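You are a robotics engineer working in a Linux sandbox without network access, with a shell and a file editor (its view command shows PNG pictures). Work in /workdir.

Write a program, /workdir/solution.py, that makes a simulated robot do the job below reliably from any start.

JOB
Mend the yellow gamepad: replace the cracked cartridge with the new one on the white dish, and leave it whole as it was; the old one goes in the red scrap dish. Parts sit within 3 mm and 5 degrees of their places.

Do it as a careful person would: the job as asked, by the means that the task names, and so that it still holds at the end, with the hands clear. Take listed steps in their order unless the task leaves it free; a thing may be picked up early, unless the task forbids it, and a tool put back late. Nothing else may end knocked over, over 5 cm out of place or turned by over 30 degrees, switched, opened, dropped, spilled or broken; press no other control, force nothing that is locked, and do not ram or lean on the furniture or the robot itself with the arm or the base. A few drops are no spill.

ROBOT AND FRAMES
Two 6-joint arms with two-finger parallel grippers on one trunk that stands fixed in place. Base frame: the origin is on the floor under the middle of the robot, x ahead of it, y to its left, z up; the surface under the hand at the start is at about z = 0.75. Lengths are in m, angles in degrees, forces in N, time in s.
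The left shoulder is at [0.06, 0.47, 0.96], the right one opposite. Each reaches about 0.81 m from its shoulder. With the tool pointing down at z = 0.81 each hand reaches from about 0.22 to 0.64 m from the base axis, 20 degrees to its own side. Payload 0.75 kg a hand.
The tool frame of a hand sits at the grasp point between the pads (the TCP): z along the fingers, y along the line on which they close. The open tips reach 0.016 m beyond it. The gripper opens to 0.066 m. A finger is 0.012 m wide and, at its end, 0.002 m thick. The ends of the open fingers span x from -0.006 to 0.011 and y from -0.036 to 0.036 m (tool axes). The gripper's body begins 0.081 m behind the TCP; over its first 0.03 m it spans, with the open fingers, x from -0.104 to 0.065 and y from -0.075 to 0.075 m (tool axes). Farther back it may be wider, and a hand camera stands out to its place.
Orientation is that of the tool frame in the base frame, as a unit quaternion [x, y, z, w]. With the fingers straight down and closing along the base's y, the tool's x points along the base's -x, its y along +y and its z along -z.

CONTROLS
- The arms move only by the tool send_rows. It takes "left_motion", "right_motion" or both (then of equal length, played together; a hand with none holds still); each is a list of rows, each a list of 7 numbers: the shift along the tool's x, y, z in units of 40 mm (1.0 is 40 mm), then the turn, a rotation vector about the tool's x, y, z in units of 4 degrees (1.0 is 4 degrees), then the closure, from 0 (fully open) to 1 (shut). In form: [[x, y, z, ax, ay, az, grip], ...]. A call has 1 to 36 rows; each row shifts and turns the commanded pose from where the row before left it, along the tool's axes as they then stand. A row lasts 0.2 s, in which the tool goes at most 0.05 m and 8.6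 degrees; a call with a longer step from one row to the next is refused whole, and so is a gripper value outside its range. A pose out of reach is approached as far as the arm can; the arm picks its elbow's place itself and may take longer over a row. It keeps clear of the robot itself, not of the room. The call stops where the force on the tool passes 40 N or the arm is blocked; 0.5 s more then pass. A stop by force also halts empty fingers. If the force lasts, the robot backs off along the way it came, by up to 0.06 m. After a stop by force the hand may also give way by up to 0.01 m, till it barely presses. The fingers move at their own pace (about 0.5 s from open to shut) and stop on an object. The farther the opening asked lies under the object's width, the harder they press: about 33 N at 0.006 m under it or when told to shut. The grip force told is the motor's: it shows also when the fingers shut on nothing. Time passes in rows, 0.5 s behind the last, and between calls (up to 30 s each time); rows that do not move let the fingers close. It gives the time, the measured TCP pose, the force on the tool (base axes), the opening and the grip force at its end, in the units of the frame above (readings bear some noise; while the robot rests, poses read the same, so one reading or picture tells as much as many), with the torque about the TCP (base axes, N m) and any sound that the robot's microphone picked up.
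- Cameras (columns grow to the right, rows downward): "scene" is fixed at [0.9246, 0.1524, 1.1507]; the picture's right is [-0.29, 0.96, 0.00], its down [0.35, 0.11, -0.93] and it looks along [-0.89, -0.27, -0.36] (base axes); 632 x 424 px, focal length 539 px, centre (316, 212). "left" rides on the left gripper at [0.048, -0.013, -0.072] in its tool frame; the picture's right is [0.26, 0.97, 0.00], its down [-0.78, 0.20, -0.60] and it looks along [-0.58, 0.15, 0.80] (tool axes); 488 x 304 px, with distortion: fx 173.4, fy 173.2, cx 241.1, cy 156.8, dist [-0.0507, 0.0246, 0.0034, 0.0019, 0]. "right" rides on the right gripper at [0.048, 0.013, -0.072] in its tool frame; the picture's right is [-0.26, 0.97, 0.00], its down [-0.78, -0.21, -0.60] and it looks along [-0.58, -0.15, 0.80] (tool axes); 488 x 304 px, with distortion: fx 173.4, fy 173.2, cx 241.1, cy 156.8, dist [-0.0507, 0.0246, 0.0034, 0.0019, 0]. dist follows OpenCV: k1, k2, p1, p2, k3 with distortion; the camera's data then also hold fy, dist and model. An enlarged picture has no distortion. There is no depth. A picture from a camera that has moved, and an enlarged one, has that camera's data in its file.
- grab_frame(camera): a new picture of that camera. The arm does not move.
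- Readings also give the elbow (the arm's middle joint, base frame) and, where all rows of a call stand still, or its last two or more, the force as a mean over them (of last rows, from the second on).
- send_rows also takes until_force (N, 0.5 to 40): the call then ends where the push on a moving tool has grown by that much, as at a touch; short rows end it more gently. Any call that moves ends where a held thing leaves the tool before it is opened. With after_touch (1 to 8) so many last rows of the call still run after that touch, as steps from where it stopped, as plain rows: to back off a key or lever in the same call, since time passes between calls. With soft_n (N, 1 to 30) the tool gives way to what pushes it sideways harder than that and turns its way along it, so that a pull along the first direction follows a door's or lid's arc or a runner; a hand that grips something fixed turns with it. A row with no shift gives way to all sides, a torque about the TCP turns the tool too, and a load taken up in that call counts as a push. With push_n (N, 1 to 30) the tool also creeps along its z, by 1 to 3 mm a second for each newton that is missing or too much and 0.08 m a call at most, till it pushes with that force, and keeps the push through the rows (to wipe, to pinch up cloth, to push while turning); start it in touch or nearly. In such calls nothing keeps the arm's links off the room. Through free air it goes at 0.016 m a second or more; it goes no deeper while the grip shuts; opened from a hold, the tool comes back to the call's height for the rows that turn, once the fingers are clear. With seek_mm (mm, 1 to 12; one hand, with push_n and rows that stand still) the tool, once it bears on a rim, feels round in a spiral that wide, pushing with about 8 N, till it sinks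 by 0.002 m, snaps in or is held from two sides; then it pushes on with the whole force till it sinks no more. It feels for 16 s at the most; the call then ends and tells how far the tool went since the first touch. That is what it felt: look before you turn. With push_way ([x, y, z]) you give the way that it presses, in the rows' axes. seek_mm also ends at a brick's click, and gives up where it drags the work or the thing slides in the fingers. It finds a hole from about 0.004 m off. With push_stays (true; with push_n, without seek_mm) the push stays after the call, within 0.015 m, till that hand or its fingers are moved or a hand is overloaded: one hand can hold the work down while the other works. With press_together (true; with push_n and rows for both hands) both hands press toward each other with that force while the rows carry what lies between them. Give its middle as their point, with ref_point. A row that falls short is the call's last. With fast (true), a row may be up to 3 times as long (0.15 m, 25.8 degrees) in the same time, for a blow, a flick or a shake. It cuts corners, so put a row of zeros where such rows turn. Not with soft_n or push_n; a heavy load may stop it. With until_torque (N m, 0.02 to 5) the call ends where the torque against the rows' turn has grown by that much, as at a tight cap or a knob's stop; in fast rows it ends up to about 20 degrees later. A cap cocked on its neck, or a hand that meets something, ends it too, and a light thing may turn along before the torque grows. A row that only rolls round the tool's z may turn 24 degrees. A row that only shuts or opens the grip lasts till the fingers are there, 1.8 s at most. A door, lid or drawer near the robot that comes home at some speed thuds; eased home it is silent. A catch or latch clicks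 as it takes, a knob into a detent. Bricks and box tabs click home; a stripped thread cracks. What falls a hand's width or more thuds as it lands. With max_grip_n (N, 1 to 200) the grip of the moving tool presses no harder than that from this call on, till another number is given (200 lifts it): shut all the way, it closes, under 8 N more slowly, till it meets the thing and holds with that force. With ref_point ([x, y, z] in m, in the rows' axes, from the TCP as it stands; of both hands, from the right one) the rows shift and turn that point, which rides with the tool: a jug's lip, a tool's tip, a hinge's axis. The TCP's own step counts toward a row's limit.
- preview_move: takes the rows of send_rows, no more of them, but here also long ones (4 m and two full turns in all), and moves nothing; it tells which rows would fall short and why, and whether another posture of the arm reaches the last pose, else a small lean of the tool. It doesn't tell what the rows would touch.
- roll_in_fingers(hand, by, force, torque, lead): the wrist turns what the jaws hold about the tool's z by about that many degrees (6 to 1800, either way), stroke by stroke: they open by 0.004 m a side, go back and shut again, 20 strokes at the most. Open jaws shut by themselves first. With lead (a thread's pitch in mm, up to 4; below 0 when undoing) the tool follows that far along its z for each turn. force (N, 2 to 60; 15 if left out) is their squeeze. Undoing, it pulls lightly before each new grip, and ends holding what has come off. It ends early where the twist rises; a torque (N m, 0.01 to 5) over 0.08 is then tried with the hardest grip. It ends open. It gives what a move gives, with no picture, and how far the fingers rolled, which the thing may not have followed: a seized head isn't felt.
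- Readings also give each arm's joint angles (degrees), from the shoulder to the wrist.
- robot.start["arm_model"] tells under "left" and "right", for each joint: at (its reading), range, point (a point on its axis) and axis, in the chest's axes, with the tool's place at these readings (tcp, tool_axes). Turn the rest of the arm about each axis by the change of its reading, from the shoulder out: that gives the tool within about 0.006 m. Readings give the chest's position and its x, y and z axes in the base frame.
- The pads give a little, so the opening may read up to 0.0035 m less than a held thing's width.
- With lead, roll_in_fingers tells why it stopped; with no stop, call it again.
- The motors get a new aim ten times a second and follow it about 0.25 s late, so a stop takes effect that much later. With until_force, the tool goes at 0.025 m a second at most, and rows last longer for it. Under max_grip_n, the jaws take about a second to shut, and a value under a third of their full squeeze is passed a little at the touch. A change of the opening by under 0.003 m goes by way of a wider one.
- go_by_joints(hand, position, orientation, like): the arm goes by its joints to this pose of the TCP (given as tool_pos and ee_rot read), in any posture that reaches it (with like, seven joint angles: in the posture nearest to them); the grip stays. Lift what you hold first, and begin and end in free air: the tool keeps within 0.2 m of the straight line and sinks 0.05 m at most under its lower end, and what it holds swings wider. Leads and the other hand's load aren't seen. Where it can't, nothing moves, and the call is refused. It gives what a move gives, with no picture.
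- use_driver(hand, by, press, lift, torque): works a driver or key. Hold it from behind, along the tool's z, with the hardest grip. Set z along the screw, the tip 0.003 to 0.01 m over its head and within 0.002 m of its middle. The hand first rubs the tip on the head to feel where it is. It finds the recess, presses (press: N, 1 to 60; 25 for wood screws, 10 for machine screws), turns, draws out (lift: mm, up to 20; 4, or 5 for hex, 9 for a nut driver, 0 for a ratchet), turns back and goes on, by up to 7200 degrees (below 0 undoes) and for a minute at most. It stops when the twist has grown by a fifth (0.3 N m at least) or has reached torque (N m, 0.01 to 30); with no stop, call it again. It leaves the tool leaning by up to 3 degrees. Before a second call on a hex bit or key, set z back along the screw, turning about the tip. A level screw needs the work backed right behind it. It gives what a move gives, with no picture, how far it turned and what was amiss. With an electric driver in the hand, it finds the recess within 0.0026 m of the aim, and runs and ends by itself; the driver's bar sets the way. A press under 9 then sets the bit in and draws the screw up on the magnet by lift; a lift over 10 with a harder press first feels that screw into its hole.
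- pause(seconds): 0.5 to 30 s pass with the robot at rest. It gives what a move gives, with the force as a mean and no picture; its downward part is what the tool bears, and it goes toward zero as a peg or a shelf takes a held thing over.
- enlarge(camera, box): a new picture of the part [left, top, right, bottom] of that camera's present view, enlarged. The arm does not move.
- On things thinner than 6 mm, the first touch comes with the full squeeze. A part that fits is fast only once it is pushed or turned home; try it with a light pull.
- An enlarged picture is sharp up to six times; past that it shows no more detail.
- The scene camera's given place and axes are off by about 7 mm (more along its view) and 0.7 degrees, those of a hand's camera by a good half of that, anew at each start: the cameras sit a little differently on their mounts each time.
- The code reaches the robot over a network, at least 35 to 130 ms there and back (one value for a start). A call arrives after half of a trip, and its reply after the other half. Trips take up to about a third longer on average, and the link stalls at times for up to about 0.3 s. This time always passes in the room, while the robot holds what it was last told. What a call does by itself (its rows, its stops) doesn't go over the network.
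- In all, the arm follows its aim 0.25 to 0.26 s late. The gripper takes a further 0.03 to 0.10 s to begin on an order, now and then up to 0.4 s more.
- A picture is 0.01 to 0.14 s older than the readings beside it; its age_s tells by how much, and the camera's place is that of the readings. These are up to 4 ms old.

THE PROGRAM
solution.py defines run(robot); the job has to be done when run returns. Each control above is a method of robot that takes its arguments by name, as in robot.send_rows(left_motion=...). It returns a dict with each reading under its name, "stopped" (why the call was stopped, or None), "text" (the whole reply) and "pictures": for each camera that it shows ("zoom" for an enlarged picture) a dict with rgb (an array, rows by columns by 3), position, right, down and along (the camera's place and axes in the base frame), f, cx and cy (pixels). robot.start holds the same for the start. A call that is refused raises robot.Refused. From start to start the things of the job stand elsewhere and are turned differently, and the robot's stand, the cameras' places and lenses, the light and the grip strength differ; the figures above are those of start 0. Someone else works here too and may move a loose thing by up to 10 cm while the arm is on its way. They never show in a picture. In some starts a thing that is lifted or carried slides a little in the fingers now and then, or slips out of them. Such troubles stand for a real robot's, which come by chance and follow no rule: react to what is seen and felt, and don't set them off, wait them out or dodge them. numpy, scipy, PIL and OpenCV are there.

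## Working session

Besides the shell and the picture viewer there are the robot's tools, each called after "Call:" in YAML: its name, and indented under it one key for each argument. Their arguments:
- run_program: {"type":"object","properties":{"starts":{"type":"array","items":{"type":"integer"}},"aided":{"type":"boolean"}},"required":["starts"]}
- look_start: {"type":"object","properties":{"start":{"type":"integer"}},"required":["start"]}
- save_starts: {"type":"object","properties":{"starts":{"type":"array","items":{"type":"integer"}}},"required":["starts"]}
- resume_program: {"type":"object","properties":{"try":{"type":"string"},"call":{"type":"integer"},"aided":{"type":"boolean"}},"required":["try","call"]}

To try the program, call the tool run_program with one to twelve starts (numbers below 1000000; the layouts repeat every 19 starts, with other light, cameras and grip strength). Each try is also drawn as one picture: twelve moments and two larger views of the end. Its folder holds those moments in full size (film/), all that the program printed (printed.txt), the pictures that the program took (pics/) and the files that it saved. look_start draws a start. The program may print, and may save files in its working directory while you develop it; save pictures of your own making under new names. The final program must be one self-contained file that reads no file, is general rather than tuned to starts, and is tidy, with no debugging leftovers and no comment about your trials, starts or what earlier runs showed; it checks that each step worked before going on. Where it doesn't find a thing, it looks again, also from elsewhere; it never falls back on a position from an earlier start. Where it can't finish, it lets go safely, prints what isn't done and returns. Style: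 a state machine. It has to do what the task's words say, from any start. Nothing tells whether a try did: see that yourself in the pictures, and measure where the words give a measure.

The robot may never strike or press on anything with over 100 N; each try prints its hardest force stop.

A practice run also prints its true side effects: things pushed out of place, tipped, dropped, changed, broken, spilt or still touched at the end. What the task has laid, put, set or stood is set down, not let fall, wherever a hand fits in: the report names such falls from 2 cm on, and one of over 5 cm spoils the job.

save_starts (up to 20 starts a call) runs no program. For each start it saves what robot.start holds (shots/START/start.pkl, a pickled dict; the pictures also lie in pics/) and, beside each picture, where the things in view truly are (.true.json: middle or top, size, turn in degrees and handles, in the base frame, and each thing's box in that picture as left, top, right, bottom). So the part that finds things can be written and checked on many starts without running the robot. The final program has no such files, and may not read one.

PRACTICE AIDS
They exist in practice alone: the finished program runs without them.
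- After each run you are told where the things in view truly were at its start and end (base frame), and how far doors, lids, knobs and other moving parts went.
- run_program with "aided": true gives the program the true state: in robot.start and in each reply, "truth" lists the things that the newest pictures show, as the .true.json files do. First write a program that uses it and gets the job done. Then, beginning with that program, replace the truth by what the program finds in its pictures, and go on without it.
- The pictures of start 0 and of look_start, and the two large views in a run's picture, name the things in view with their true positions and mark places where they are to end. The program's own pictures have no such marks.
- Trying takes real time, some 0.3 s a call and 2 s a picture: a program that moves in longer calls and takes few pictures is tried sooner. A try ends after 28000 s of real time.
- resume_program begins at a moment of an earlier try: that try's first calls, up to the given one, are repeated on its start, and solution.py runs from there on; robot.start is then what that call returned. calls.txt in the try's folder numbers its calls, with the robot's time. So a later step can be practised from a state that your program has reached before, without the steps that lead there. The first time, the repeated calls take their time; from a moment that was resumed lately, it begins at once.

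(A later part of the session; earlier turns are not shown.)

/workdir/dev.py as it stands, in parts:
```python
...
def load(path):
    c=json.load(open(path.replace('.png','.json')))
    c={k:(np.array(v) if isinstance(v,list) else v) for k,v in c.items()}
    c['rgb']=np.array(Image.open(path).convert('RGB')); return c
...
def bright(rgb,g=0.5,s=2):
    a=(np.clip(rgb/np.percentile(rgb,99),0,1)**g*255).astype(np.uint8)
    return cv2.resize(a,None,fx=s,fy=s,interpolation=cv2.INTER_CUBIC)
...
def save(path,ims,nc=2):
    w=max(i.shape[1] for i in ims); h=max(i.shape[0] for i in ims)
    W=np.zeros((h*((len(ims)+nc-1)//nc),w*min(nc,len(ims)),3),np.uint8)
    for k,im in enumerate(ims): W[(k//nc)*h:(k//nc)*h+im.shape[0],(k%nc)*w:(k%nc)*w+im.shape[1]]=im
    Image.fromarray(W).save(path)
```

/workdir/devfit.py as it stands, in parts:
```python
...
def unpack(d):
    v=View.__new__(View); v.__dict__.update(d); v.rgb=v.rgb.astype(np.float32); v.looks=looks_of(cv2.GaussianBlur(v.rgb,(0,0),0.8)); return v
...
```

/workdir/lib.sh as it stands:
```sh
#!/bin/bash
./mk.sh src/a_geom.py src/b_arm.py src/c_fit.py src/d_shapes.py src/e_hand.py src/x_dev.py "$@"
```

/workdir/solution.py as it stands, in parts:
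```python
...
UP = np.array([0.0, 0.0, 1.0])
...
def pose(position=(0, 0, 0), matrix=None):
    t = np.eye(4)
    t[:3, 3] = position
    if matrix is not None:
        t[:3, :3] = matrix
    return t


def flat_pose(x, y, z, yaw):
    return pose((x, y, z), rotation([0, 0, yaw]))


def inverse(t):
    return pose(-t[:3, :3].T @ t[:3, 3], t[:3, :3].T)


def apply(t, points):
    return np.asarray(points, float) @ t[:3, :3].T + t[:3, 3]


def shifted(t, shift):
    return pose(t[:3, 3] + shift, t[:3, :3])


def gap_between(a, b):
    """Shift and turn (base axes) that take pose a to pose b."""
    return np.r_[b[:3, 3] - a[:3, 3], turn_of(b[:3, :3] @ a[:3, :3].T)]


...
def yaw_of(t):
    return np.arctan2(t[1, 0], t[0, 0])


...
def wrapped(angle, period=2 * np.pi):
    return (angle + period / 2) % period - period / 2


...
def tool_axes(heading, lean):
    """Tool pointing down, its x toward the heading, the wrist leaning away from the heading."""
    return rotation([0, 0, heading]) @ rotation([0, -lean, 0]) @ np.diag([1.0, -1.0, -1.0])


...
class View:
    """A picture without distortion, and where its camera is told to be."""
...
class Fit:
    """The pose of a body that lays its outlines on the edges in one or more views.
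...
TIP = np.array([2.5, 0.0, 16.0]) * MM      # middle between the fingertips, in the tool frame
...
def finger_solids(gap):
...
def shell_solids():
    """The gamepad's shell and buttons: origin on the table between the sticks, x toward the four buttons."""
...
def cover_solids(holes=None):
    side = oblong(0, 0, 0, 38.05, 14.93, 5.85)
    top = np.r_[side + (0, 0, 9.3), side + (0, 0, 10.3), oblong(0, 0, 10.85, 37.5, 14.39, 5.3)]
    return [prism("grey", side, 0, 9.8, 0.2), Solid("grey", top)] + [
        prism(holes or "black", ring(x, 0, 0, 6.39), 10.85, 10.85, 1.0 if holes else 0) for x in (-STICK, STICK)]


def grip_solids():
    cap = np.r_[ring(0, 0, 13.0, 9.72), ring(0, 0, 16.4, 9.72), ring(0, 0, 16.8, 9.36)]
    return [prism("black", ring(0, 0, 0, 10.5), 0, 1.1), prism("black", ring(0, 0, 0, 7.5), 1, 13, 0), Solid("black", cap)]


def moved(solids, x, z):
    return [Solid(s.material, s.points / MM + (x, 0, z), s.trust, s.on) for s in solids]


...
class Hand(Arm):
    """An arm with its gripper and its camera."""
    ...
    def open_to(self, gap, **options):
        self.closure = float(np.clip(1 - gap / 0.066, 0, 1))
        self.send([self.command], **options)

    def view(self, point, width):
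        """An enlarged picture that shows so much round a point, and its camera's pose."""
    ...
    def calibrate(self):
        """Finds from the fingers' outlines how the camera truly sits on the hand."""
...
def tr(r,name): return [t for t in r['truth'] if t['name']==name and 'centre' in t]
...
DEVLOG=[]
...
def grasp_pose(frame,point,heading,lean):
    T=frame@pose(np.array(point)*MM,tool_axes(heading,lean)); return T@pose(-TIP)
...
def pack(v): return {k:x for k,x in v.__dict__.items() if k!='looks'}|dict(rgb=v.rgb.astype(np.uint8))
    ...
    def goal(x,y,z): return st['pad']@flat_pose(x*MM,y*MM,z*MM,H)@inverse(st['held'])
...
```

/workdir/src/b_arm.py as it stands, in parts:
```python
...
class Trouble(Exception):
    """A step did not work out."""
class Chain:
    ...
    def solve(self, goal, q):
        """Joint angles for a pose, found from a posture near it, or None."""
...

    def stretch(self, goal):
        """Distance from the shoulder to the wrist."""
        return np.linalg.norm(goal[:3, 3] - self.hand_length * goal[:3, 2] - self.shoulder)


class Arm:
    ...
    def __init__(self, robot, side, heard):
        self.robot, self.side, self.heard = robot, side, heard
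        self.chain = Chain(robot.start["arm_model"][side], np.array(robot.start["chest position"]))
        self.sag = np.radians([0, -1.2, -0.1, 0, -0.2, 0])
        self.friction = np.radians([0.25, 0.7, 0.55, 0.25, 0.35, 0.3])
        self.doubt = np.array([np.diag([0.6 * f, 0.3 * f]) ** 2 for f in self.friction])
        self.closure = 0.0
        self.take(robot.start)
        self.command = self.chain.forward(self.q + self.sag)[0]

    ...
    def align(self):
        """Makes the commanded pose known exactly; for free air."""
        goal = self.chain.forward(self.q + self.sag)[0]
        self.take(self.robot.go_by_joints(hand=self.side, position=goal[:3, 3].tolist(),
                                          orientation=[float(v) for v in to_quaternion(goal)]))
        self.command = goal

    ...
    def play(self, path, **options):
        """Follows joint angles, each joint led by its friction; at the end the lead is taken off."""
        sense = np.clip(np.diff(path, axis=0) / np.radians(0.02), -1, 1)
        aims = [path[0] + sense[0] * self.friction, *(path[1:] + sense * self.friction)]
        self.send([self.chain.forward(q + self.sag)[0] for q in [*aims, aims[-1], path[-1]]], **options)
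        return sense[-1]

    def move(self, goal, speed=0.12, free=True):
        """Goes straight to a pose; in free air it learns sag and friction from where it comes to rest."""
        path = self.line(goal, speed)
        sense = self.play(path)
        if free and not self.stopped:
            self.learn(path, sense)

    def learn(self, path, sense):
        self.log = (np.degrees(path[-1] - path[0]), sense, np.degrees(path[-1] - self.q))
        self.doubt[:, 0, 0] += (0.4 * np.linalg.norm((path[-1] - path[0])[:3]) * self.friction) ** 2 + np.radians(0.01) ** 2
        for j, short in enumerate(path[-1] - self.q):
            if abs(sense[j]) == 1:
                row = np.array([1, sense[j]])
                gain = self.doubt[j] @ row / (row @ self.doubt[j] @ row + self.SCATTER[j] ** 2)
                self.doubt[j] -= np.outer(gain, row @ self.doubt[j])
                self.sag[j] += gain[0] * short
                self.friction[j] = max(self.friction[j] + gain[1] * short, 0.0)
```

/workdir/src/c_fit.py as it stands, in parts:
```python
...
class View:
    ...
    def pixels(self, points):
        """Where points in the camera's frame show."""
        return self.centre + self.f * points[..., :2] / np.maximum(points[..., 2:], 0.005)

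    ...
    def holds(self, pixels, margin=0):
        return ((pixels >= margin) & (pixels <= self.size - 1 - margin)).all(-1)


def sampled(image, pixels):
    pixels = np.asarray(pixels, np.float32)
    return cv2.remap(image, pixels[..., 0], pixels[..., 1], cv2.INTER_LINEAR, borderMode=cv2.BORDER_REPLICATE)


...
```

```bash
cd /workdir && python - <<'E'
s=open('src/b_arm.py').read()
s=s.replace('''    def stretch(self, goal):''','''    def posture(self, goal, margin=0.0):
        """Joint angles for a pose with the elbow up and the wrist unflipped, or None."""
        wrist = goal[:3, 3] - self.hand_length * goal[:3, 2] - self.shoulder
        if np.linalg.norm(wrist) > 0.595:
            return None
        q = self.zero.copy()
        known = self.tool[:3, 3] - self.hand_length * self.tool[:3, 2] - self.shoulder
        swing = wrapped(np.arctan2(wrist[1], wrist[0]) - np.arctan2(known[1], known[0]))
        q[0] += swing * self.axes[0, 2]
        q[5] += wrapped(yaw_of(goal) - yaw_of(self.tool) - swing) * np.sign(self.axes[5, 2])
        q = self.solve(goal, q)
        if q is None:
            return None
        q[5] = wrapped(q[5])
        return q if q[4] > 0.2 and self.allows(q, margin) else None

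    def allows(self, q, margin=0.0):
        return bool(np.all((q >= self.limits[:, 0] + margin) & (q <= self.limits[:, 1] - margin)))

    def stretch(self, goal):''')
s=s.replace('''    def learn(self, path, sense):
        self.log = (np.degrees(path[-1] - path[0]), sense, np.degrees(path[-1] - self.q))
''','''    def swing(self, goal):
        """Goes to a pose by turning all joints evenly; for an empty hand, high above the table."""
        q = self.chain.posture(goal)
        if q is None:
            raise Trouble("a pose is out of the %s arm's reach" % self.side)
        count = int(np.max(np.abs(q - self.q) / [0.07, 0.07, 0.07, 0.12, 0.1, 0.13])) + 1
        path = np.linspace(self.q, q, count + 1)
        sense = self.play(path)
        if not self.stopped:
            self.learn(path, sense)

    def learn(self, path, sense):
''')
s=s.replace("np.radians([0, -1.2, -0.1, 0, -0.2, 0])","np.radians([0, -1.0, -0.2, 0, -0.15, 0])").replace("np.radians([0.25, 0.7, 0.55, 0.25, 0.35, 0.3])","np.radians([0.2, 0.7, 0.48, 0.22, 0.3, 0.27])")
open('src/b_arm.py','w').write(s)
E
cat > tmp/e8.py <<'E'
def run(robot):
    heard=[]; shots=[]
    try: body(robot,heard,shots)
    finally: pickle.dump((shots,DEVLOG),open('log.pkl','wb'))
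def body(robot,heard,shots):
    A={h:Hand(robot,h,heard) for h in ('right','left')}
    for a in A.values(): a.align()
    S=shell_solids()+moved(cover_solids(),0,26.5)+moved(grip_solids(),22,37.5)+moved(grip_solids(),-22,37.5)
    def truth():
        r=robot.grab_frame(camera='scene'); t=(tr(r,'stick cover')+tr(robot.start,'stick cover'))[0]; return flat_pose(*t['centre'][:2],0.75,np.radians(t['yaw'])),r['truth']
    for side,s in (('right',-1),('left',1)): A[side].swing(pose([0.3,s*0.38,1.02],tool_axes(np.pi,0)))
    for side,s in (('right',-1),('left',1)):
        a=A[side]; pad,T=truth()
        def look(tag,wide=False):
            pad,T=truth()
            if wide:
                v=View(robot.grab_frame(camera=side)['pictures'][side]); c=v.told@inverse(a.told_mount)@a.mount
                shots.append(dict(tag='wide',side=side,view=pack(v),cam=c,tool=c@inverse(a.mount),gap=a.gap,pad=pad,truth=T))
            v,c=a.view(apply(pad,(0,0,0.03)),0.24 if wide else 0.19); tool=c@inverse(a.mount); p=pad
            for r in (0.03,0.004): f=Fit([(v,c,S,[],[(finger_solids(a.gap),tool)])],p,[.02]*3+[.07]*3,reach=r,pivot=(0,0,.03)); p=f.pose
            shots.append(dict(tag=tag,side=side,view=pack(v),cam=c,tool=tool,gap=a.gap,pad=pad,fit=p,share=f.share,q=a.q,truth=T))
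            true=pad@inverse(p)@tool; e=gap_between(tool,true)
            if f.share<0.6: print(side,tag,'share %.2f'%f.share)
        own=np.pi if side=='right' else 0; lean=np.radians(20)
        a.swing(pose([pad[0,3],pad[1,3]+s*0.08,0.95],tool_axes(np.pi,0))); a.move(pose([pad[0,3]-0.03,pad[1,3]+s*0.04,0.88],tool_axes(np.pi,0))) if a.chain.posture(pose([pad[0,3]-0.03,pad[1,3]+s*0.04,0.88],tool_axes(np.pi,0))) is not None else None
        f=a.calibrate(); print(side,'calib %.2f'%f.share,(apply(f.pose,TIP)-TIP)*1000); a.open_to(0)
        for p,l in (((0.27,s*0.12,1.08),0),((0.34,s*0.12,1.08),-22)):
            a.swing(pose(p,tool_axes(np.pi,np.radians(l)))); look('survey',True)
        a.open_to(0.05)
        for hd,ln in ((own,20),(own,35),(own-s*0.6+s*1.2,20),(np.pi/2,20),(-np.pi/2,-10)):
            G=grasp_pose(pad,(0,0,80),hd,np.radians(ln))
            if a.chain.posture(shifted(G,UP*0.06),0.05) is None: continue
            a.swing(shifted(G,UP*0.06)); a.move(G); look('near %d %d'%(np.degrees(hd),ln)); a.move(shifted(G,UP*0.06))
        a.swing(pose([0.3,s*0.38,1.02],tool_axes(np.pi,0)))
E
sed -i 's/a.swing(pose(\[pad\[0,3\],pad\[1,3\]+s\*0.08,0.95\],tool_axes(np.pi,0)));.*/a.swing(pose([0.3,s*0.05,0.93],tool_axes(np.pi,0)))/' tmp/e8.py; ./lib.sh tmp/e8.py
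python - <<'E'
import pickle,numpy as np,time
exec(open('solution.py').read())
class R: pass
r=R(); r.start=pickle.load(open('shots/1/start.pkl','rb'))
for side,s in (('right',-1),('left',1)):
    a=Hand(r,side,[]); print(a.chain.axes,np.degrees(a.chain.zero))
    t=time.time()
    for G in [pose([0.3,s*0.38,1.02],tool_axes(np.pi,0)),pose([0.3,s*0.05,0.93],tool_axes(np.pi,0)),pose((0.27,s*0.12,1.08),tool_axes(np.pi,0)),pose((0.34,s*0.12,1.08),tool_axes(np.pi,np.radians(-22))),pose((0.34,0,0.8),tool_axes(-s*np.pi/2,0.35)),pose((0.34,0,0.8),tool_axes(0,0.35)),pose((0.34,-s*0.15,0.8),tool_axes(-s*1.4,0.7))]:
        q=a.chain.posture(G); print(None if q is None else np.degrees(q))
    print(time.time()-t)
E
```

```text
673 solution.py
[[ 0.    0.    1.  ]
 [-0.88  0.48  0.  ]
 [-0.88  0.48  0.  ]
 [ 0.47  0.87  0.12]
 [-0.88  0.48  0.  ]
 [-0.01 -0.01 -1.  ]] [61.58 22.94 60.26  0.07 97.67 61.17]
[ 20.52 -18.83 117.15   0.02  81.74  20.47]
[60.24 27.55 75.68  0.04 76.8  60.19]
[59.02  9.86 73.55  0.04 96.62 58.98]
[ 59.6    9.08  77.39 -18.98  82.43  60.24]
[ 55.1   39.93  83.26  17.29  41.42 133.58]
[  65.77   44.43   74.46  -22.56   54.75 -102.16]
[ 62.37  56.47  57.81  23.98  29.11 144.9 ]
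0.011314153671264648
[[ 0.    0.   -1.  ]
 [ 0.53  0.85  0.  ]
 [ 0.53  0.85  0.  ]
 [-0.84  0.53 -0.04]
 [ 0.53  0.85 -0.  ]
 [ 0.01 -0.01  1.  ]] [32.32  3.17 84.72  0.08 93.05 32.11]
[ 20.6  -18.82 117.13   0.01  81.73  20.55]
[60.27 27.62 75.56  0.04 76.85 60.21]
[59.05  9.93 73.45  0.03 96.65 59.  ]
[ 59.63   9.15  77.3  -18.99  82.46  60.25]
[ 55.13  39.98  83.15  17.26  41.47 133.64]
[  65.79   44.5    74.32  -22.55   54.83 -102.18]
[ 62.39  56.56  57.61  23.88  29.19 145.01]
0.011639595031738281
```

Call:
run_program:
  starts: [1,4,8,12,15,6]
  aided: true

```text
start 1: the program ran to its end; ended at 99 s after 65 calls; force stops 0; side effects: none; picture: runs/027_start1/film.png
truly, at the start (base frame, m): yellow gamepad middle [0.397, 0.104, 0.765], turned -75.0 degrees; cartridge middle [0.368, -0.033, 0.764], turned -79.0 degrees; stick cover middle [0.402, 0.106, 0.781], turned -75.0 degrees; thumb grip middle [0.396, 0.127, 0.796], turned -75.0 degrees; thumb grip middle [0.408, 0.085, 0.796], turned -75.0 degrees; red scrap dish top [0.515, 0.122, 0.754], turned -90.0 degrees; white dish middle [0.498, -0.038, 0.754], turned -90.0 degrees; red scrap dish middle [0.515, 0.122, 0.758], turned -90.0 degrees; service card middle [0.569, -0.075, 0.79], turned -90.0 degrees
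truly, at the end (base frame, m): yellow gamepad middle [0.397, 0.104, 0.765], turned -75.0 degrees; cartridge middle [0.368, -0.033, 0.764], turned -79.0 degrees; stick cover middle [0.402, 0.106, 0.781], turned -75.0 degrees; thumb grip middle [0.396, 0.127, 0.796], turned -75.0 degrees; thumb grip middle [0.408, 0.085, 0.796], turned -75.0 degrees; red scrap dish top [0.515, 0.122, 0.754], turned -90.0 degrees; red scrap dish middle [0.515, 0.122, 0.758], turned -90.0 degrees
truly, parts that move: kitchen scale tare button slides from 0 (shut) to 2 (open) mm: -0 at the start, -0 to -0 on the way, -0 at the end
right calib 0.96 [4.38 2.25 1.09]
left calib 0.91 [2.34 0.52 0.12]

start 4: the program ran to its end; ended at 124 s after 81 calls; force stops 0; side effects: none; picture: runs/027_start4/film.png
truly, at the start (base frame, m): yellow gamepad middle [0.393, -0.079, 0.765], turned -81.0 degrees; cartridge middle [0.56, -0.048, 0.764], turned -70.0 degrees; stick cover middle [0.399, -0.078, 0.781], turned -81.0 degrees; thumb grip middle [0.395, -0.056, 0.796], turned -81.0 degrees; thumb grip middle [0.402, -0.1, 0.796], turned -81.0 degrees; red scrap dish top [0.515, 0.022, 0.754], turned -90.0 degrees; white dish middle [0.498, -0.138, 0.754], turned -90.0 degrees; service card middle [0.569, -0.175, 0.79], turned -90.0 degrees; red scrap dish middle [0.515, 0.022, 0.758], turned -90.0 degrees; kitchen scale tare button middle [0.624, -0.085, 0.769], slid to -0.0 (shut 0.0, open 0.002); cordless soldering iron middle [0.628, -0.283, 0.762], turned -90.0 degrees
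truly, at the end (base frame, m): yellow gamepad middle [0.393, -0.079, 0.765], turned -81.0 degrees; cartridge middle [0.56, -0.048, 0.764], turned -70.0 degrees; stick cover middle [0.399, -0.078, 0.781], turned -81.0 degrees; thumb grip middle [0.395, -0.056, 0.796], turned -81.0 degrees; thumb grip middle [0.402, -0.1, 0.796], turned -81.0 degrees; red scrap dish top [0.515, 0.022, 0.754], turned -90.0 degrees; white dish middle [0.498, -0.138, 0.754], turned -90.0 degrees; service card middle [0.569, -0.175, 0.79], turned -90.0 degrees; cordless soldering iron middle [0.628, -0.283, 0.762], turned -90.0 degrees
truly, parts that move: kitchen scale tare button slides from 0 (shut) to 2 (open) mm: -0 at the start, -0 to -0 on the way, -0 at the end
right calib 0.97 [-2.81  1.35  1.64]
left calib 0.90 [ 0.26 -4.51  3.12]
left survey share 0.14
left survey share 0.01

start 8: the program ran to its end; ended at 83 s after 59 calls; force stops 0; side effects: none; picture: runs/027_start8/film.png
truly, at the start (base frame, m): yellow gamepad middle [0.339, 0.157, 0.765], turned -80.0 degrees; cartridge middle [0.457, 0.145, 0.764], turned -161.0 degrees; stick cover middle [0.345, 0.158, 0.781], turned -80.0 degrees; thumb grip middle [0.341, 0.18, 0.796], turned -80.0 degrees; thumb grip middle [0.349, 0.137, 0.796], turned -80.0 degrees; red scrap dish top [0.308, 0.009, 0.754], turned -79.0 degrees; red scrap dish middle [0.308, 0.009, 0.758], turned -79.0 degrees; white dish middle [0.448, 0.012, 0.754], turned -90.0 degrees; service card middle [0.519, -0.025, 0.79], turned -90.0 degrees; kitchen scale tare button middle [0.574, 0.065, 0.769], slid to -0.0 (shut 0.0, open 0.002); cordless soldering iron middle [0.578, -0.133, 0.762], turned -90.0 degrees
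truly, at the end (base frame, m): yellow gamepad middle [0.339, 0.157, 0.765], turned -80.0 degrees; cartridge middle [0.457, 0.145, 0.764], turned -161.0 degrees; stick cover middle [0.345, 0.158, 0.781], turned -80.0 degrees; thumb grip middle [0.341, 0.18, 0.796], turned -80.0 degrees; thumb grip middle [0.349, 0.137, 0.796], turned -80.0 degrees; red scrap dish top [0.308, 0.009, 0.754], turned -79.0 degrees; thumb stick middle [0.636, -0.539, 0.783], turned to -0.0 degrees (shut 0.0, open 20.0); opened gamepad middle [0.616, -0.567, 0.766], turned -90.0 degrees
truly, parts that move: kitchen scale tare button slides from 0 (shut) to 2 (open) mm: -0 at the start, -0 to -0 on the way, -0 at the end; thumb stick turns from 0 (shut) to 20 (open) degrees: -0 at the start, -0 to -0 on the way, -0 at the end; thumb stick turns from 0 (shut) to 20 (open) degrees: -0 at the start, -0 to -0 on the way, -0 at the end; thumb stick turns from 0 (shut) to 20 (open) degrees: -0 at the start, -0 to -0 on the way, -0 at the end
right calib 1.00 [-0.15  7.   -3.08]
right survey share 0.00
left calib 0.74 [2.75 2.97 2.84]

start 12: the program ran to its end; ended at 118 s after 77 calls; force stops 0; side effects: none; picture: runs/027_start12/film.png
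truly, at the start (base frame, m): yellow gamepad middle [0.43, 0.004, 0.765], turned -83.0 degrees; cartridge middle [0.494, -0.186, 0.764], turned -8.0 degrees; stick cover middle [0.435, 0.004, 0.781], turned -83.0 degrees; thumb grip middle [0.433, 0.026, 0.796], turned -83.0 degrees; thumb grip middle [0.438, -0.017, 0.796], turned -83.0 degrees; red scrap dish top [0.565, 0.072, 0.754], turned -90.0 degrees; white dish middle [0.548, -0.088, 0.754], turned -90.0 degrees; service card middle [0.619, -0.125, 0.79], turned -90.0 degrees; iron's power key middle [0.678, -0.234, 0.772], slid to -0.0 (shut 0.0, open 0.002); cordless soldering iron middle [0.678, -0.233, 0.762], turned -90.0 degrees; red scrap dish middle [0.565, 0.072, 0.758], turned -90.0 degrees; kitchen scale tare button middle [0.674, -0.035, 0.769], slid to -0.0 (shut 0.0, open 0.002); soldering tray middle [0.715, -0.24, 0.757], turned -90.0 degrees; green circuit board middle [0.742, -0.29, 0.756], turned -90.0 degrees
truly, at the end (base frame, m): yellow gamepad middle [0.43, 0.004, 0.765], turned -83.0 degrees; cartridge middle [0.494, -0.186, 0.764], turned -8.0 degrees; stick cover middle [0.435, 0.004, 0.781], turned -83.0 degrees; thumb grip middle [0.433, 0.026, 0.796], turned -83.0 degrees; thumb grip middle [0.438, -0.017, 0.796], turned -83.0 degrees; red scrap dish top [0.565, 0.072, 0.754], turned -90.0 degrees
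truly, parts that move: iron's power key slides from 0 (shut) to 2 (open) mm: -0 at the start, -0 to -0 on the way, -0 at the end; kitchen scale tare button slides from 0 (shut) to 2 (open) mm: -0 at the start, -0 to -0 on the way, -0 at the end
right calib 0.90 [-2.04  1.75  3.52]
left calib 0.87 [ 5.14 -0.42 -1.82]
left survey share 0.00

start 15: the program ran to its end; ended at 116 s after 79 calls; force stops 0; side effects: none; picture: runs/027_start15/film.png
truly, at the start (base frame, m): yellow gamepad middle [0.277, 0.034, 0.765], turned -113.0 degrees; cartridge middle [0.445, 0.041, 0.764], turned 55.0 degrees; stick cover middle [0.282, 0.032, 0.781], turned -113.0 degrees; thumb grip middle [0.291, 0.053, 0.796], turned -113.0 degrees; thumb grip middle [0.274, 0.012, 0.796], turned -113.0 degrees; red scrap dish top [0.415, 0.122, 0.754], turned -90.0 degrees; service card middle [0.469, -0.075, 0.79], turned -90.0 degrees; white dish middle [0.398, -0.038, 0.754], turned -90.0 degrees; iron's power key middle [0.528, -0.184, 0.772], slid to -0.0 (shut 0.0, open 0.002); cordless soldering iron middle [0.528, -0.183, 0.762], turned -90.0 degrees; kitchen scale tare button middle [0.524, 0.015, 0.769], slid to -0.0 (shut 0.0, open 0.002); red scrap dish middle [0.415, 0.122, 0.758], turned -90.0 degrees; soldering tray middle [0.565, -0.19, 0.757], turned -90.0 degrees; green circuit board middle [0.592, -0.24, 0.756], turned -90.0 degrees; kitchen scale middle [0.61, 0.07, 0.759], turned -90.0 degrees; solder reel middle [0.679, -0.128, 0.762], turned -130.0 degrees
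truly, at the end (base frame, m): yellow gamepad middle [0.277, 0.034, 0.765], turned -113.0 degrees; cartridge middle [0.445, 0.041, 0.764], turned 55.0 degrees; stick cover middle [0.282, 0.032, 0.781], turned -113.0 degrees; thumb grip middle [0.291, 0.053, 0.796], turned -113.0 degrees; thumb grip middle [0.274, 0.012, 0.796], turned -113.0 degrees; red scrap dish top [0.415, 0.122, 0.754], turned -90.0 degrees; red scrap dish middle [0.415, 0.122, 0.758], turned -90.0 degrees; iron's power key middle [0.528, -0.184, 0.772], slid to -0.0 (shut 0.0, open 0.002); cordless soldering iron middle [0.528, -0.183, 0.762], turned -90.0 degrees; green circuit board middle [0.592, -0.24, 0.756], turned -90.0 degrees; soldering tray middle [0.565, -0.19, 0.757], turned -90.0 degrees; thumb stick middle [0.587, -0.589, 0.783], turned to -0.0 degrees (shut 0.0, open 20.0); service card middle [0.469, -0.075, 0.79], turned -90.0 degrees; opened gamepad middle [0.566, -0.616, 0.766], turned -90.0 degrees
truly, parts that move: iron's power key slides from 0 (shut) to 2 (open) mm: -0 at the start, -0 to -0 on the way, -0 at the end; kitchen scale tare button slides from 0 (shut) to 2 (open) mm: -0 at the start, -0 to -0 on the way, -0 at the end; thumb stick turns from 0 (shut) to 20 (open) degrees: -0 at the start, -0 to -0 on the way, -0 at the end; thumb stick turns from 0 (shut) to 20 (open) degrees: -0 at the start, -0 to -0 on the way, -0 at the end; thumb stick turns from 0 (shut) to 20 (open) degrees: -0 at the start, -0 to -0 on the way, -0 at the end
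right calib 0.92 [-0.4  -0.52 -1.26]
right survey share 0.00
left calib 0.96 [-1.64 -3.39 -3.15]
left survey share 0.00

start 6: the program ran to its end; ended at 84 s after 59 calls; force stops 0; side effects: none; picture: runs/027_start6/film.png
truly, at the start (base frame, m): yellow gamepad middle [0.335, -0.169, 0.765], turned -100.0 degrees; cartridge middle [0.337, 0.02, 0.764], turned 151.0 degrees; stick cover middle [0.341, -0.17, 0.781], turned -100.0 degrees; thumb grip middle [0.345, -0.148, 0.796], turned -100.0 degrees; thumb grip middle [0.337, -0.192, 0.796], turned -100.0 degrees; red scrap dish top [0.433, -0.02, 0.754], turned 15.0 degrees; red scrap dish middle [0.433, -0.02, 0.758], turned 15.0 degrees; white dish middle [0.448, -0.138, 0.754], turned -90.0 degrees; service card middle [0.519, -0.175, 0.79], turned -90.0 degrees; cordless soldering iron middle [0.578, -0.283, 0.762], turned -90.0 degrees; kitchen scale tare button middle [0.574, -0.085, 0.769], slid to -0.0 (shut 0.0, open 0.002); soldering tray middle [0.615, -0.29, 0.757], turned -90.0 degrees; green circuit board middle [0.642, -0.34, 0.756], turned -90.0 degrees; kitchen scale middle [0.66, -0.03, 0.759], turned -90.0 degrees; blue circuit board middle [0.735, -0.31, 0.753], turned -90.0 degrees
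truly, at the end (base frame, m): yellow gamepad middle [0.335, -0.169, 0.765], turned -100.0 degrees; cartridge middle [0.337, 0.02, 0.764], turned 151.0 degrees; stick cover middle [0.341, -0.17, 0.781], turned -100.0 degrees; thumb grip middle [0.345, -0.148, 0.796], turned -100.0 degrees; thumb grip middle [0.337, -0.192, 0.796], turned -100.0 degrees; red scrap dish top [0.433, -0.02, 0.754], turned 15.0 degrees; service card middle [0.519, -0.175, 0.79], turned -90.0 degrees; white dish middle [0.448, -0.138, 0.754], turned -90.0 degrees; cordless soldering iron middle [0.578, -0.283, 0.762], turned -90.0 degrees; soldering tray middle [0.615, -0.29, 0.757], turned -90.0 degrees; green circuit board middle [0.642, -0.34, 0.756], turned -90.0 degrees
truly, parts that move: kitchen scale tare button slides from 0 (shut) to 2 (open) mm: -0 at the start, -0 to -0 on the way, -0 at the end
right calib 0.83 [ 0.26 -3.45  4.12]
left calib 0.93 [-1.21  2.57 -1.27]
left survey share 0.00
```

```bash
cd /workdir && cat > t8.py <<'E'
from devfit import *
for k in (1,4,8,12,15,6):
    S=pickle.load(open('runs/027_start%d/log.pkl'%k,'rb'))[0]
    for s in S:
        if 'fit' in s and s['share']>0.6:
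            true=s['pad']@inverse(s['fit'])@s['tool']; e=gap_between(s['tool']@pose(TIP),true@pose(TIP))
            print(k,s['side'][0],'%-14s'%s['tag'],'%.2f'%s['share'],'tip',e[:3]*1000,'rot',np.degrees(e[3:]),'in tool',np.degrees(s['tool'][:3,:3].T@e[3:]),'q',np.degrees(s['q']).round(0))
E
python t8.py
```

```text
1 r survey         0.89 tip [-9.67 -1.61  2.96] rot [ 0.1   1.48 -0.36] in tool [-0.09  1.48  0.36] q [59. 11. 73.  0. 97. 59.]
1 r survey         0.94 tip [-4.99 -8.49  1.43] rot [ 0.96  3.31 -2.07] in tool [-0.11  3.32  2.27] q [ 59.   9.  77. -19.  83.  60.]
1 l survey         0.93 tip [-13.48   3.61  -6.09] rot [ 2.3  -2.74 -0.75] in tool [-2.31 -2.73  0.75] q [59. 10. 73.  0. 97. 59.]
1 l survey         0.92 tip [1.65 6.28 0.48] rot [ 1.37  0.09 -0.32] in tool [-1.15  0.09  0.81] q [ 60.   9.  77. -19.  83.  60.]
1 l near 0 20      0.96 tip [-0.77  2.2  -1.05] rot [ 1.53  1.03 -1.52] in tool [-1.08 -1.74  1.22] q [ 42.  26.  98.  17.  40. 135.]
1 l near 0 35      0.97 tip [-2.83 -1.14 -0.54] rot [ 0.65  1.02 -2.05] in tool [-1.84 -0.9   1.22] q [ 38.  24. 109.  50.  27. 102.]
1 l near 34 20     0.94 tip [ 1.44  3.64 -0.97] rot [ 1.74  0.81 -1.05] in tool [ 0.39 -1.75  1.26] q [  48.   25.  101.   -4.   35. -170.]
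1 l near 90 20     0.97 tip [3.16 5.2  1.33] rot [ 1.8   0.37 -0.62] in tool [1.52 0.11 1.2 ] q [ 55.  32.  88. -23.  55. -98.]
1 l near -90 -10   0.92 tip [0.74 4.32 0.69] rot [ 1.6   0.45 -0.86] in tool [-1.49  0.02  1.13] q [ 50.  33.  83. -11.  60.  71.]
4 r survey         0.90 tip [ 3.48 -0.01  0.85] rot [-1.8  -2.1  -0.64] in tool [ 1.81 -2.09  0.65] q [59. 10. 73.  0. 97. 59.]
4 r survey         0.92 tip [2.57 0.69 2.52] rot [-1.37 -2.23 -0.41] in tool [ 1.42 -2.23 -0.12] q [ 59.   9.  78. -19.  82.  60.]
4 r near 180 20    0.95 tip [-0.85  0.66 -2.45] rot [-2.21 -1.01  1.08] in tool [-0.25 -2.34 -1.24] q [ 42.  32.  87.  21.  51. 111.]
4 r near 180 35    0.95 tip [-3.93  1.6  -3.29] rot [-2.12 -0.46  1.53] in tool [ 0.79 -2.16 -1.32] q [37. 31. 95. 46. 45. 87.]
4 r near 145 20    0.98 tip [ 0.17  1.89 -1.01] rot [-2.03 -0.88  1.12] in tool [-1.19 -1.45 -1.62] q [ 47.  28.  95.  10.  38. 155.]
4 r near 90 20     0.91 tip [3.35 2.3  2.19] rot [-1.65 -1.32  0.96] in tool [-1.4   1.05 -1.53] q [  55.   31.   90.  -20.   47. -122.]
4 r near -90 -10   0.93 tip [1.39 0.39 0.58] rot [-1.51 -1.47  0.88] in tool [ 1.54 -1.22 -1.17] q [52. 35. 80. -8. 58. 47.]
4 l near 0 20      0.93 tip [-1.79 -5.97 -2.15] rot [ 1.64 -1.82  2.33] in tool [ 2.71 -1.35 -1.5 ] q [ 55.  54.  46.   9.  62. 151.]
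4 l near 0 35      0.93 tip [-7.28 -7.05 -3.42] rot [ 1.65 -0.45  0.88] in tool [ 1.07 -1.57 -0.31] q [ 53.  45.  68.  27.  38. 135.]
4 l near 34 20     0.94 tip [-1.61 -7.5   2.07] rot [ 0.22 -2.29  2.1 ] in tool [ 2.42  1.41 -1.36] q [  60.   53.   48.   -5.   59. -165.]
8 r survey         0.95 tip [-2.68 -0.08  4.67] rot [1.43 1.31 1.44] in tool [-1.44  1.31 -1.45] q [59. 10. 73. -0. 97. 59.]
8 l survey         0.97 tip [2.24 0.95 3.51] rot [-1.88  4.28  1.76] in tool [ 1.89  4.29 -1.72] q [59. 11. 72.  0. 97. 59.]
8 l survey         0.90 tip [-5.64  0.83 -2.63] rot [-1.82  2.52  1.96] in tool [ 0.94  2.52 -2.51] q [ 60.   9.  78. -19.  82.  60.]
8 l near 0 20      0.95 tip [4.21 0.86 3.72] rot [-1.73  2.19  4.43] in tool [-0.76  1.33 -5.01] q [ 42.  15. 117.  23.  34. 124.]
8 l near 0 35      0.96 tip [8.89 2.54 5.18] rot [-1.87  2.05  4.65] in tool [ 0.71  1.51 -5.16] q [ 35.  14. 126.  62.  27.  82.]
8 l near 90 20     0.97 tip [-1.09  6.66 -1.95] rot [-1.73  2.39  4.46] in tool [ 0.3  -2.62 -4.65] q [ 57.  19. 110. -26.  45. -95.]
8 l near -90 -10   0.89 tip [-2.67  2.47 -0.21] rot [-1.74  2.18  4.36] in tool [ 0.55  2.44 -4.53] q [ 52.  21. 105. -11.  50.  69.]
12 r survey         0.94 tip [-13.83   0.56  -0.15] rot [-0.74 -0.86 -3.35] in tool [ 0.72 -0.86  3.35] q [59. 10. 73.  0. 97. 59.]
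12 r survey         0.95 tip [ 1.29 -4.97  1.06] rot [ 0.75  1.33 -2.49] in tool [0.23 1.33 2.59] q [ 59.   9.  77. -19.  82.  60.]
12 r near 180 20    0.94 tip [ 0.52 -1.66  1.92] rot [ 0.11  2.14 -2.05] in tool [1.31 0.38 2.63] q [ 46.  49.  58.  17.  62. 122.]
12 r near 180 35    0.95 tip [ 0.81 -0.78  2.82] rot [ 0.29  2.65 -1.57] in tool [1.23 0.59 2.78] q [ 42.  44.  71.  38.  50. 104.]
12 r near 145 20    0.93 tip [ 1.49 -2.19  1.1 ] rot [ 0.52  2.18 -2.34] in tool [ 1.24 -0.54  2.94] q [ 50.  43.  67.   6.  50. 164.]
12 r near 90 20     0.94 tip [ 2.15 -3.64  0.31] rot [ 0.67  1.32 -2.59] in tool [-0.1  -1.23  2.72] q [  57.   48.   57.  -17.   62. -124.]
12 l survey         0.89 tip [5.7  6.27 0.39] rot [ 2.29 -1.55  3.53] in tool [-3.42 -1.55 -2.45] q [ 60.   9.  78. -19.  82.  61.]
12 l near 0 20      0.97 tip [ 0.56  3.65 -5.05] rot [4.04 0.88 1.44] in tool [ 0.13 -4.11 -1.5 ] q [ 47.  44.  66.  14.  55. 137.]
12 l near 0 35      0.97 tip [-4.77 -0.44 -6.57] rot [ 3.18  2.15 -0.1 ] in tool [-1.51 -3.4  -0.93] q [ 44.  39.  81.  37.  38. 115.]
12 l near 90 20     0.95 tip [6.88 5.56 1.63] rot [ 2.86 -1.13  2.95] in tool [ 3.53  1.48 -1.86] q [  58.   51.   53.  -19.   69. -110.]
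15 r survey         0.89 tip [-1.03  2.11 -0.55] rot [-0.88 -2.41 -3.53] in tool [ 0.87 -2.4   3.54] q [59. 11. 73.  0. 96. 59.]
15 r near 145 20    0.94 tip [-1.56  4.41  0.09] rot [ 0.32 -1.27 -2.07] in tool [-1.1   1.25  1.8 ] q [  71.   35.   82.  -17.   48. -132.]
15 r near 90 20     0.93 tip [-0.1   3.23  0.45] rot [ 0.51 -2.58 -2.46] in tool [0.54 2.18 2.82] q [ 74.  49.  57. -20.  77. -78.]
15 r near -90 -10   0.88 tip [-1.33  3.3  -1.43] rot [ 0.07 -2.92 -2.52] in tool [-0.74 -2.67  2.68] q [ 70.  47.  58. -10.  75.  96.]
15 l survey         0.87 tip [ 2.67 -3.59  3.86] rot [ 0.1  -2.45 -1.8 ] in tool [-0.1  -2.45  1.81] q [59. 10. 73.  0. 97. 59.]
15 l near 0 20      0.90 tip [-5.56 -6.56  1.44] rot [ 0.11 -2.65 -3.42] in tool [ 1.08 -1.15  4.03] q [ 55.  28.  95.  23.  48. 108.]
15 l near 0 35      0.90 tip [-7.97 -4.07 -0.8 ] rot [ 0.48 -2.56 -3.42] in tool [-0.16 -1.45  4.04] q [ 50.  27. 103.  48.  43.  83.]
15 l near 34 20     0.91 tip [-6.02 -9.44  4.31] rot [-0.3  -2.49 -3.7 ] in tool [0.97 0.79 4.29] q [ 60.  24. 102.  11.  35. 154.]
15 l near 90 20     0.93 tip [ -5.33 -12.98   7.51] rot [-0.65 -1.85 -4.21] in tool [-1.31  1.97  3.99] q [  69.   27.   98.  -21.   44. -120.]
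15 l near -90 -10   0.88 tip [-4.75 -9.04  5.04] rot [-0.35 -2.27 -3.76] in tool [ 0.1  -2.22  3.8 ] q [66. 30. 89. -8. 54. 47.]
6 r survey         0.92 tip [ 1.22  5.38 -0.54] rot [-0.99 -2.48 -2.92] in tool [ 0.97 -2.47  2.92] q [59. 11. 73.  0. 96. 59.]
6 r survey         0.88 tip [-2.28  5.3   3.15] rot [ 0.29 -2.97 -2.21] in tool [ 0.55 -2.98  2.15] q [ 60.   9.  78. -19.  82.  61.]
6 r near 180 20    0.94 tip [-1.46  3.4  -1.25] rot [-0.95 -0.75 -1.03] in tool [-1.2  -0.79  0.68] q [ 40.  14. 120.  24.  34. 122.]
6 r near 180 35    0.92 tip [-4.41  2.78 -2.54] rot [-1.32  0.21 -0.66] in tool [-0.39 -1.34  0.54] q [ 34.  13. 128.  63.  27.  79.]
6 r near 90 20     0.91 tip [0.76 7.05 2.18] rot [ 0.35 -1.71 -0.68] in tool [0.38 1.62 0.85] q [ 57.  18. 113. -27.  44. -95.]
6 r near -90 -10   0.89 tip [0.12 5.09 0.42] rot [-0.2  -1.84 -0.99] in tool [ 0.04 -1.85  0.99] q [ 51.  19. 108. -12.  49.  69.]
6 l survey         0.91 tip [0.86 0.08 0.09] rot [-0.04 -0.28 -1.12] in tool [ 0.04 -0.28  1.12] q [59. 10. 74.  0. 96. 59.]
```

```bash
cd /workdir && cat > t9.py <<'E'
from devfit import *
ims=[]
for k in (1,4,8,12):
    S=pickle.load(open('runs/027_start%d/log.pkl'%k,'rb'))[0]
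    for s in S:
        if s['tag']=='wide': ims.append(bright(s['view']['rgb'].astype(np.float32),0.7,1))
save('tmp/a.png',ims,4)
E
python t9.py
```

```text
(no output)
```

View /workdir/tmp/a.png

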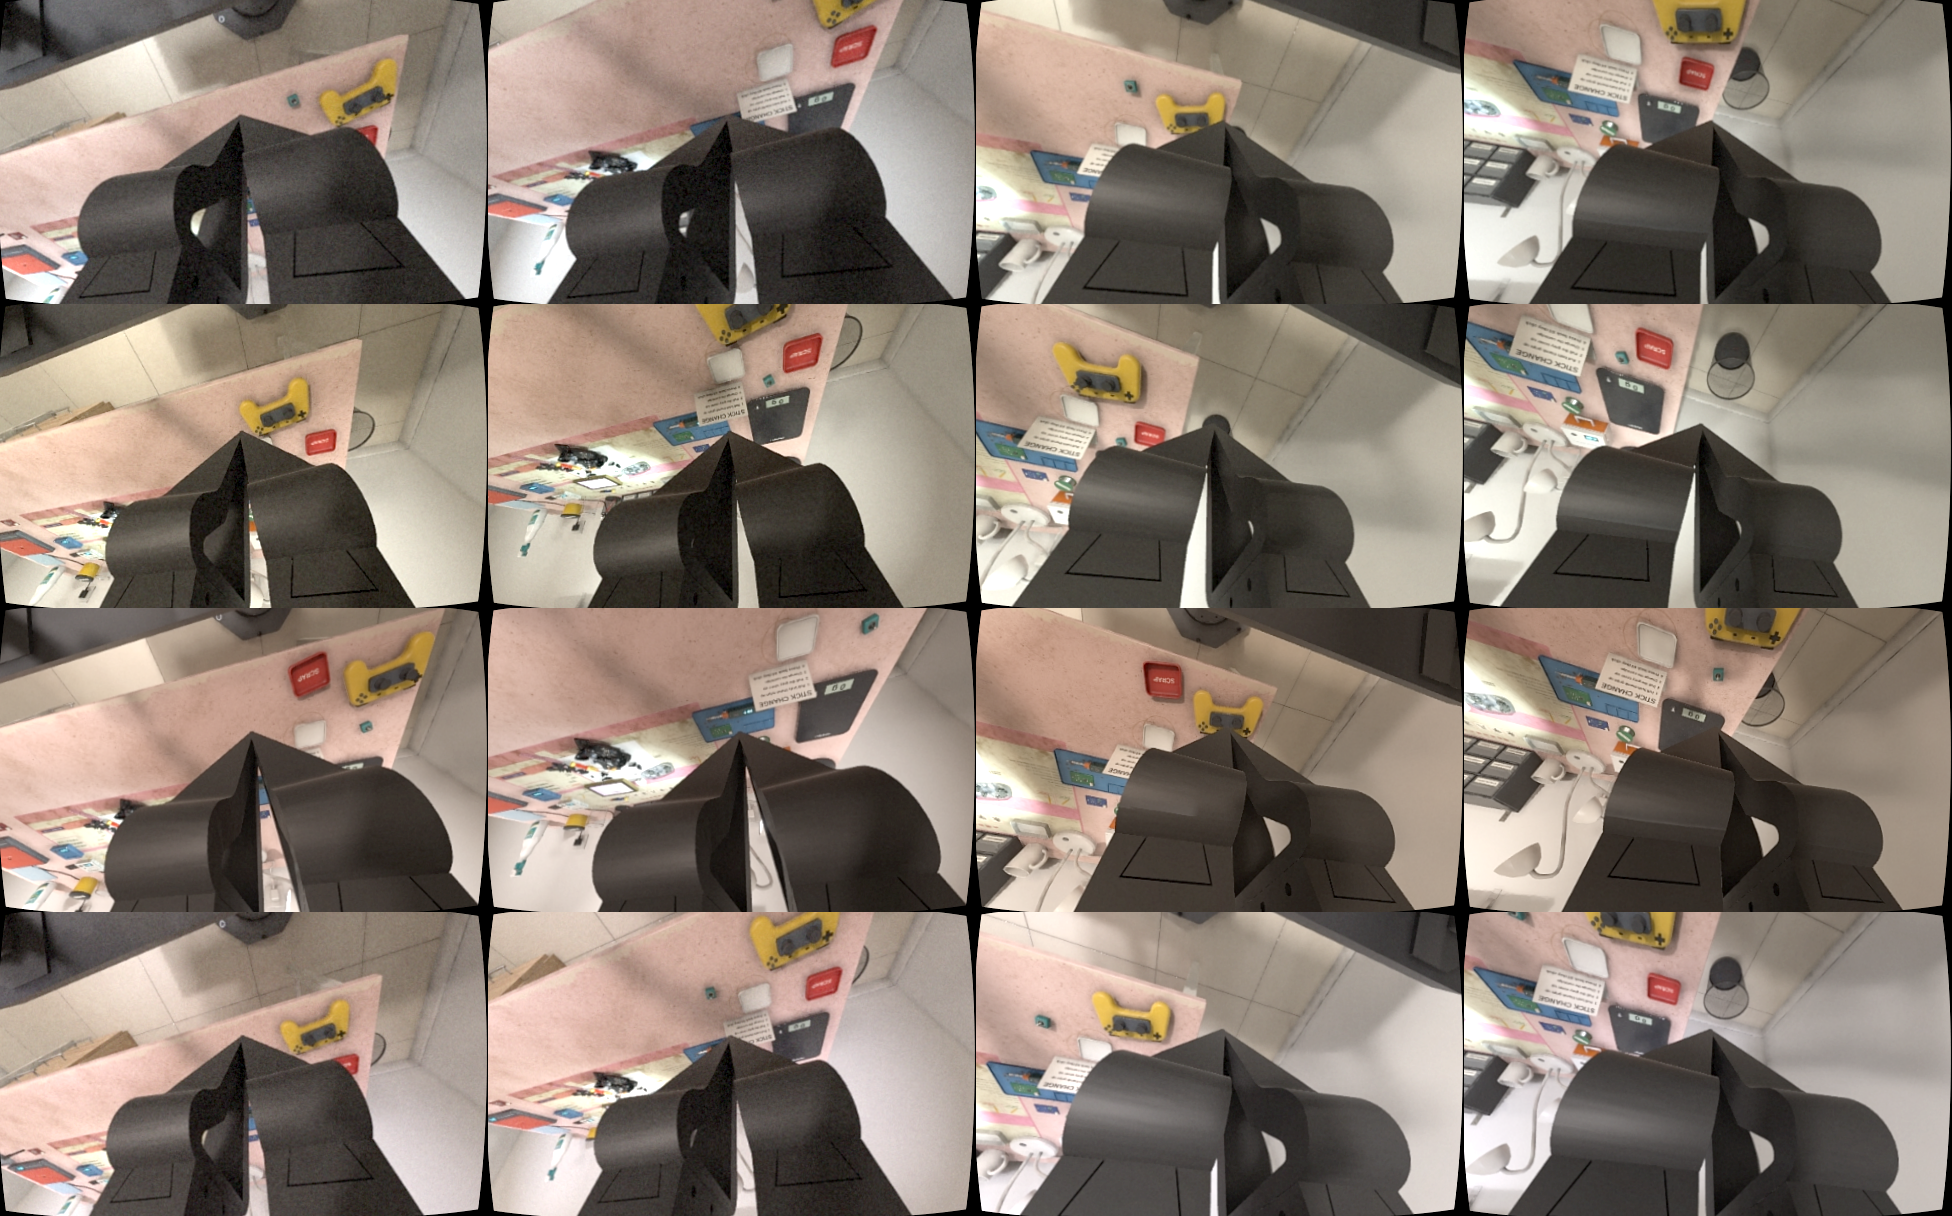

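```bash
cd /workdir && cat > t9.py <<'E'
from devfit import *
import sys
ims=[]
xs=np.arange(0.15,0.70,0.002); ys=np.arange(-0.42,0.32,0.002)
G=np.stack(np.meshgrid(xs,ys,indexing='ij'),-1); G=np.dstack([G,np.full(G.shape[:2],0.75)])
def table_look(L):
    ok=(L[...,0]>4.3)&(L[...,1]>0.04)&(L[...,1]<0.3)&(L[...,2]<0.25)
    h,e1,e2=np.histogram2d(L[ok][:,1],L[ok][:,2],bins=(np.arange(0.04,0.3,0.005),np.arange(-0.1,0.25,0.005)))
    h=ndimage.gaussian_filter(h,2); i,j=np.unravel_index(h.argmax(),h.shape)
    c=np.array([e1[i],e2[j]])+0.0025; near=np.linalg.norm(L[...,1:]-c,axis=-1)<0.02
    return np.median(L[near&ok],0)
for k in (1,4,8,12,15,6):
    S=pickle.load(open('runs/027_start%d/log.pkl'%k,'rb'))[0]
    for i,s in enumerate(S):
        if s['tag']=='wide' and S[i+1]['share']>0.6 and abs(s['tool'][0,2])<0.1:
            v=unpack(s['view']); cam=s['pad']@inverse(S[i+1]['fit'])@s['cam']
            px=v.pixels(apply(inverse(cam),G)); rgb=sampled(v.rgb,px)*v.holds(px)[...,None]
            L=sampled(v.looks,px); L[~v.holds(px)]=0
            t=table_look(L[50:200,60:300]); 
            d=L-t; 
            T={x['name']:x['centre'] for x in s['truth'] if 'centre' in x}
            out=[]
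            for n,p in (('cart',np.array(T.get('cartridge',[0,0,0]))+[0.008,0.008,0]),('red',np.array(T.get('red scrap dish',[0,0,0]))+[.02,.02,0]),('white',T.get('white dish',[0,0,0])),('pad',apply(s['pad'],[0.055,-0.02,0.026])),('cover',apply(s['pad'],[0,0,0.037])),('grip',apply(s['pad'],[0.022,0,0.054]))):
                q=v.pixels(apply(inverse(cam),np.array(p))); out.append('%s %s'%(n,sampled(v.looks,q[None,None])[0,0]-t))
            print(k,s['side'][0],t,*out)
            m=(np.linalg.norm(d[...,1:],axis=-1)<0.035)&(d[...,0]>-0.9)
            im=bright(rgb,0.7,1); im2=im.copy(); im2[~m]//=4
            ims+= [im[::-1,::-1],im2[::-1,::-1]]
save('tmp/a.png',ims,4)
E
python t9.py
```

```text
1 r [5.59 0.09 0.08] cart [-0.68 -0.11 -0.06] red [-1.72 -0.07 -0.05] white [-1.41 -0.05 -0.05] pad [-0.19  0.03  0.24] cover [-0.98 -0.1  -0.09] grip [-1.26 -0.08 -0.05]
1 l [5.68 0.09 0.09] cart [-0.63 -0.06 -0.03] red [-1.33 -0.05 -0.03] white [ 0.29 -0.07 -0.05] pad [-0.19  0.03  0.23] cover [-1.06 -0.09 -0.09] grip [-1.3  -0.05 -0.  ]
4 r [5.56 0.09 0.1 ] cart [-1.59 -0.03 -0.02] red [-0.44  0.33  0.14] white [-1.44 -0.04 -0.01] pad [-0.18  0.04  0.23] cover [-1.02 -0.08 -0.08] grip [-1.36 -0.05 -0.03]
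8 r [5.79 0.11 0.1 ] cart [-0.07 -0.06 -0.04] red [-0.79  0.36  0.17] white [ 0.3  -0.08 -0.05] pad [-0.25  0.04  0.23] cover [-1.06 -0.09 -0.09] grip [-1.31 -0.07 -0.04]
8 l [5.85 0.12 0.12] cart [-1.4  -0.05 -0.03] red [-0.62  0.25  0.1 ] white [ 0.3  -0.07 -0.05] pad [-0.21  0.04  0.22] cover [-1.07 -0.09 -0.08] grip [-1.34 -0.07 -0.04]
12 r [5.21 0.06 0.08] cart [-0.97 -0.01 -0.02] red [-0.82 -0.01 -0.04] white [-0.92  0.   -0.04] pad [0.31 0.07 0.23] cover [-0.64 -0.06 -0.08] grip [-0.91  0.   -0.01]
15 r [5.54 0.1  0.11] cart [ 0.16 -0.05 -0.05] red [-0.31  0.33  0.13] white [ 0.35 -0.07 -0.05] pad [-0.21  0.03  0.23] cover [-1.07 -0.08 -0.09] grip [-1.33 -0.06 -0.05]
15 l [5.52 0.1  0.11] cart [ 0.06 -0.04 -0.04] red [-0.89  0.32  0.14] white [ 0.37 -0.07 -0.05] pad [-0.2   0.03  0.22] cover [-1.03 -0.09 -0.07] grip [-1.26 -0.07 -0.04]
6 r [5.48 0.1  0.09] cart [-0.53 -0.1  -0.06] red [-0.1   0.3   0.11] white [-0.1  -0.07 -0.05] pad [-0.08  0.03  0.23] cover [-0.97 -0.09 -0.08] grip [-1.21 -0.06 -0.06]
6 l [5.6  0.09 0.09] cart [-0.65 -0.12 -0.07] red [-0.18  0.35  0.14] white [ 0.52 -0.07 -0.06] pad [-0.03  0.04  0.22] cover [-0.94 -0.09 -0.09] grip [-1.16 -0.06 -0.05]
```

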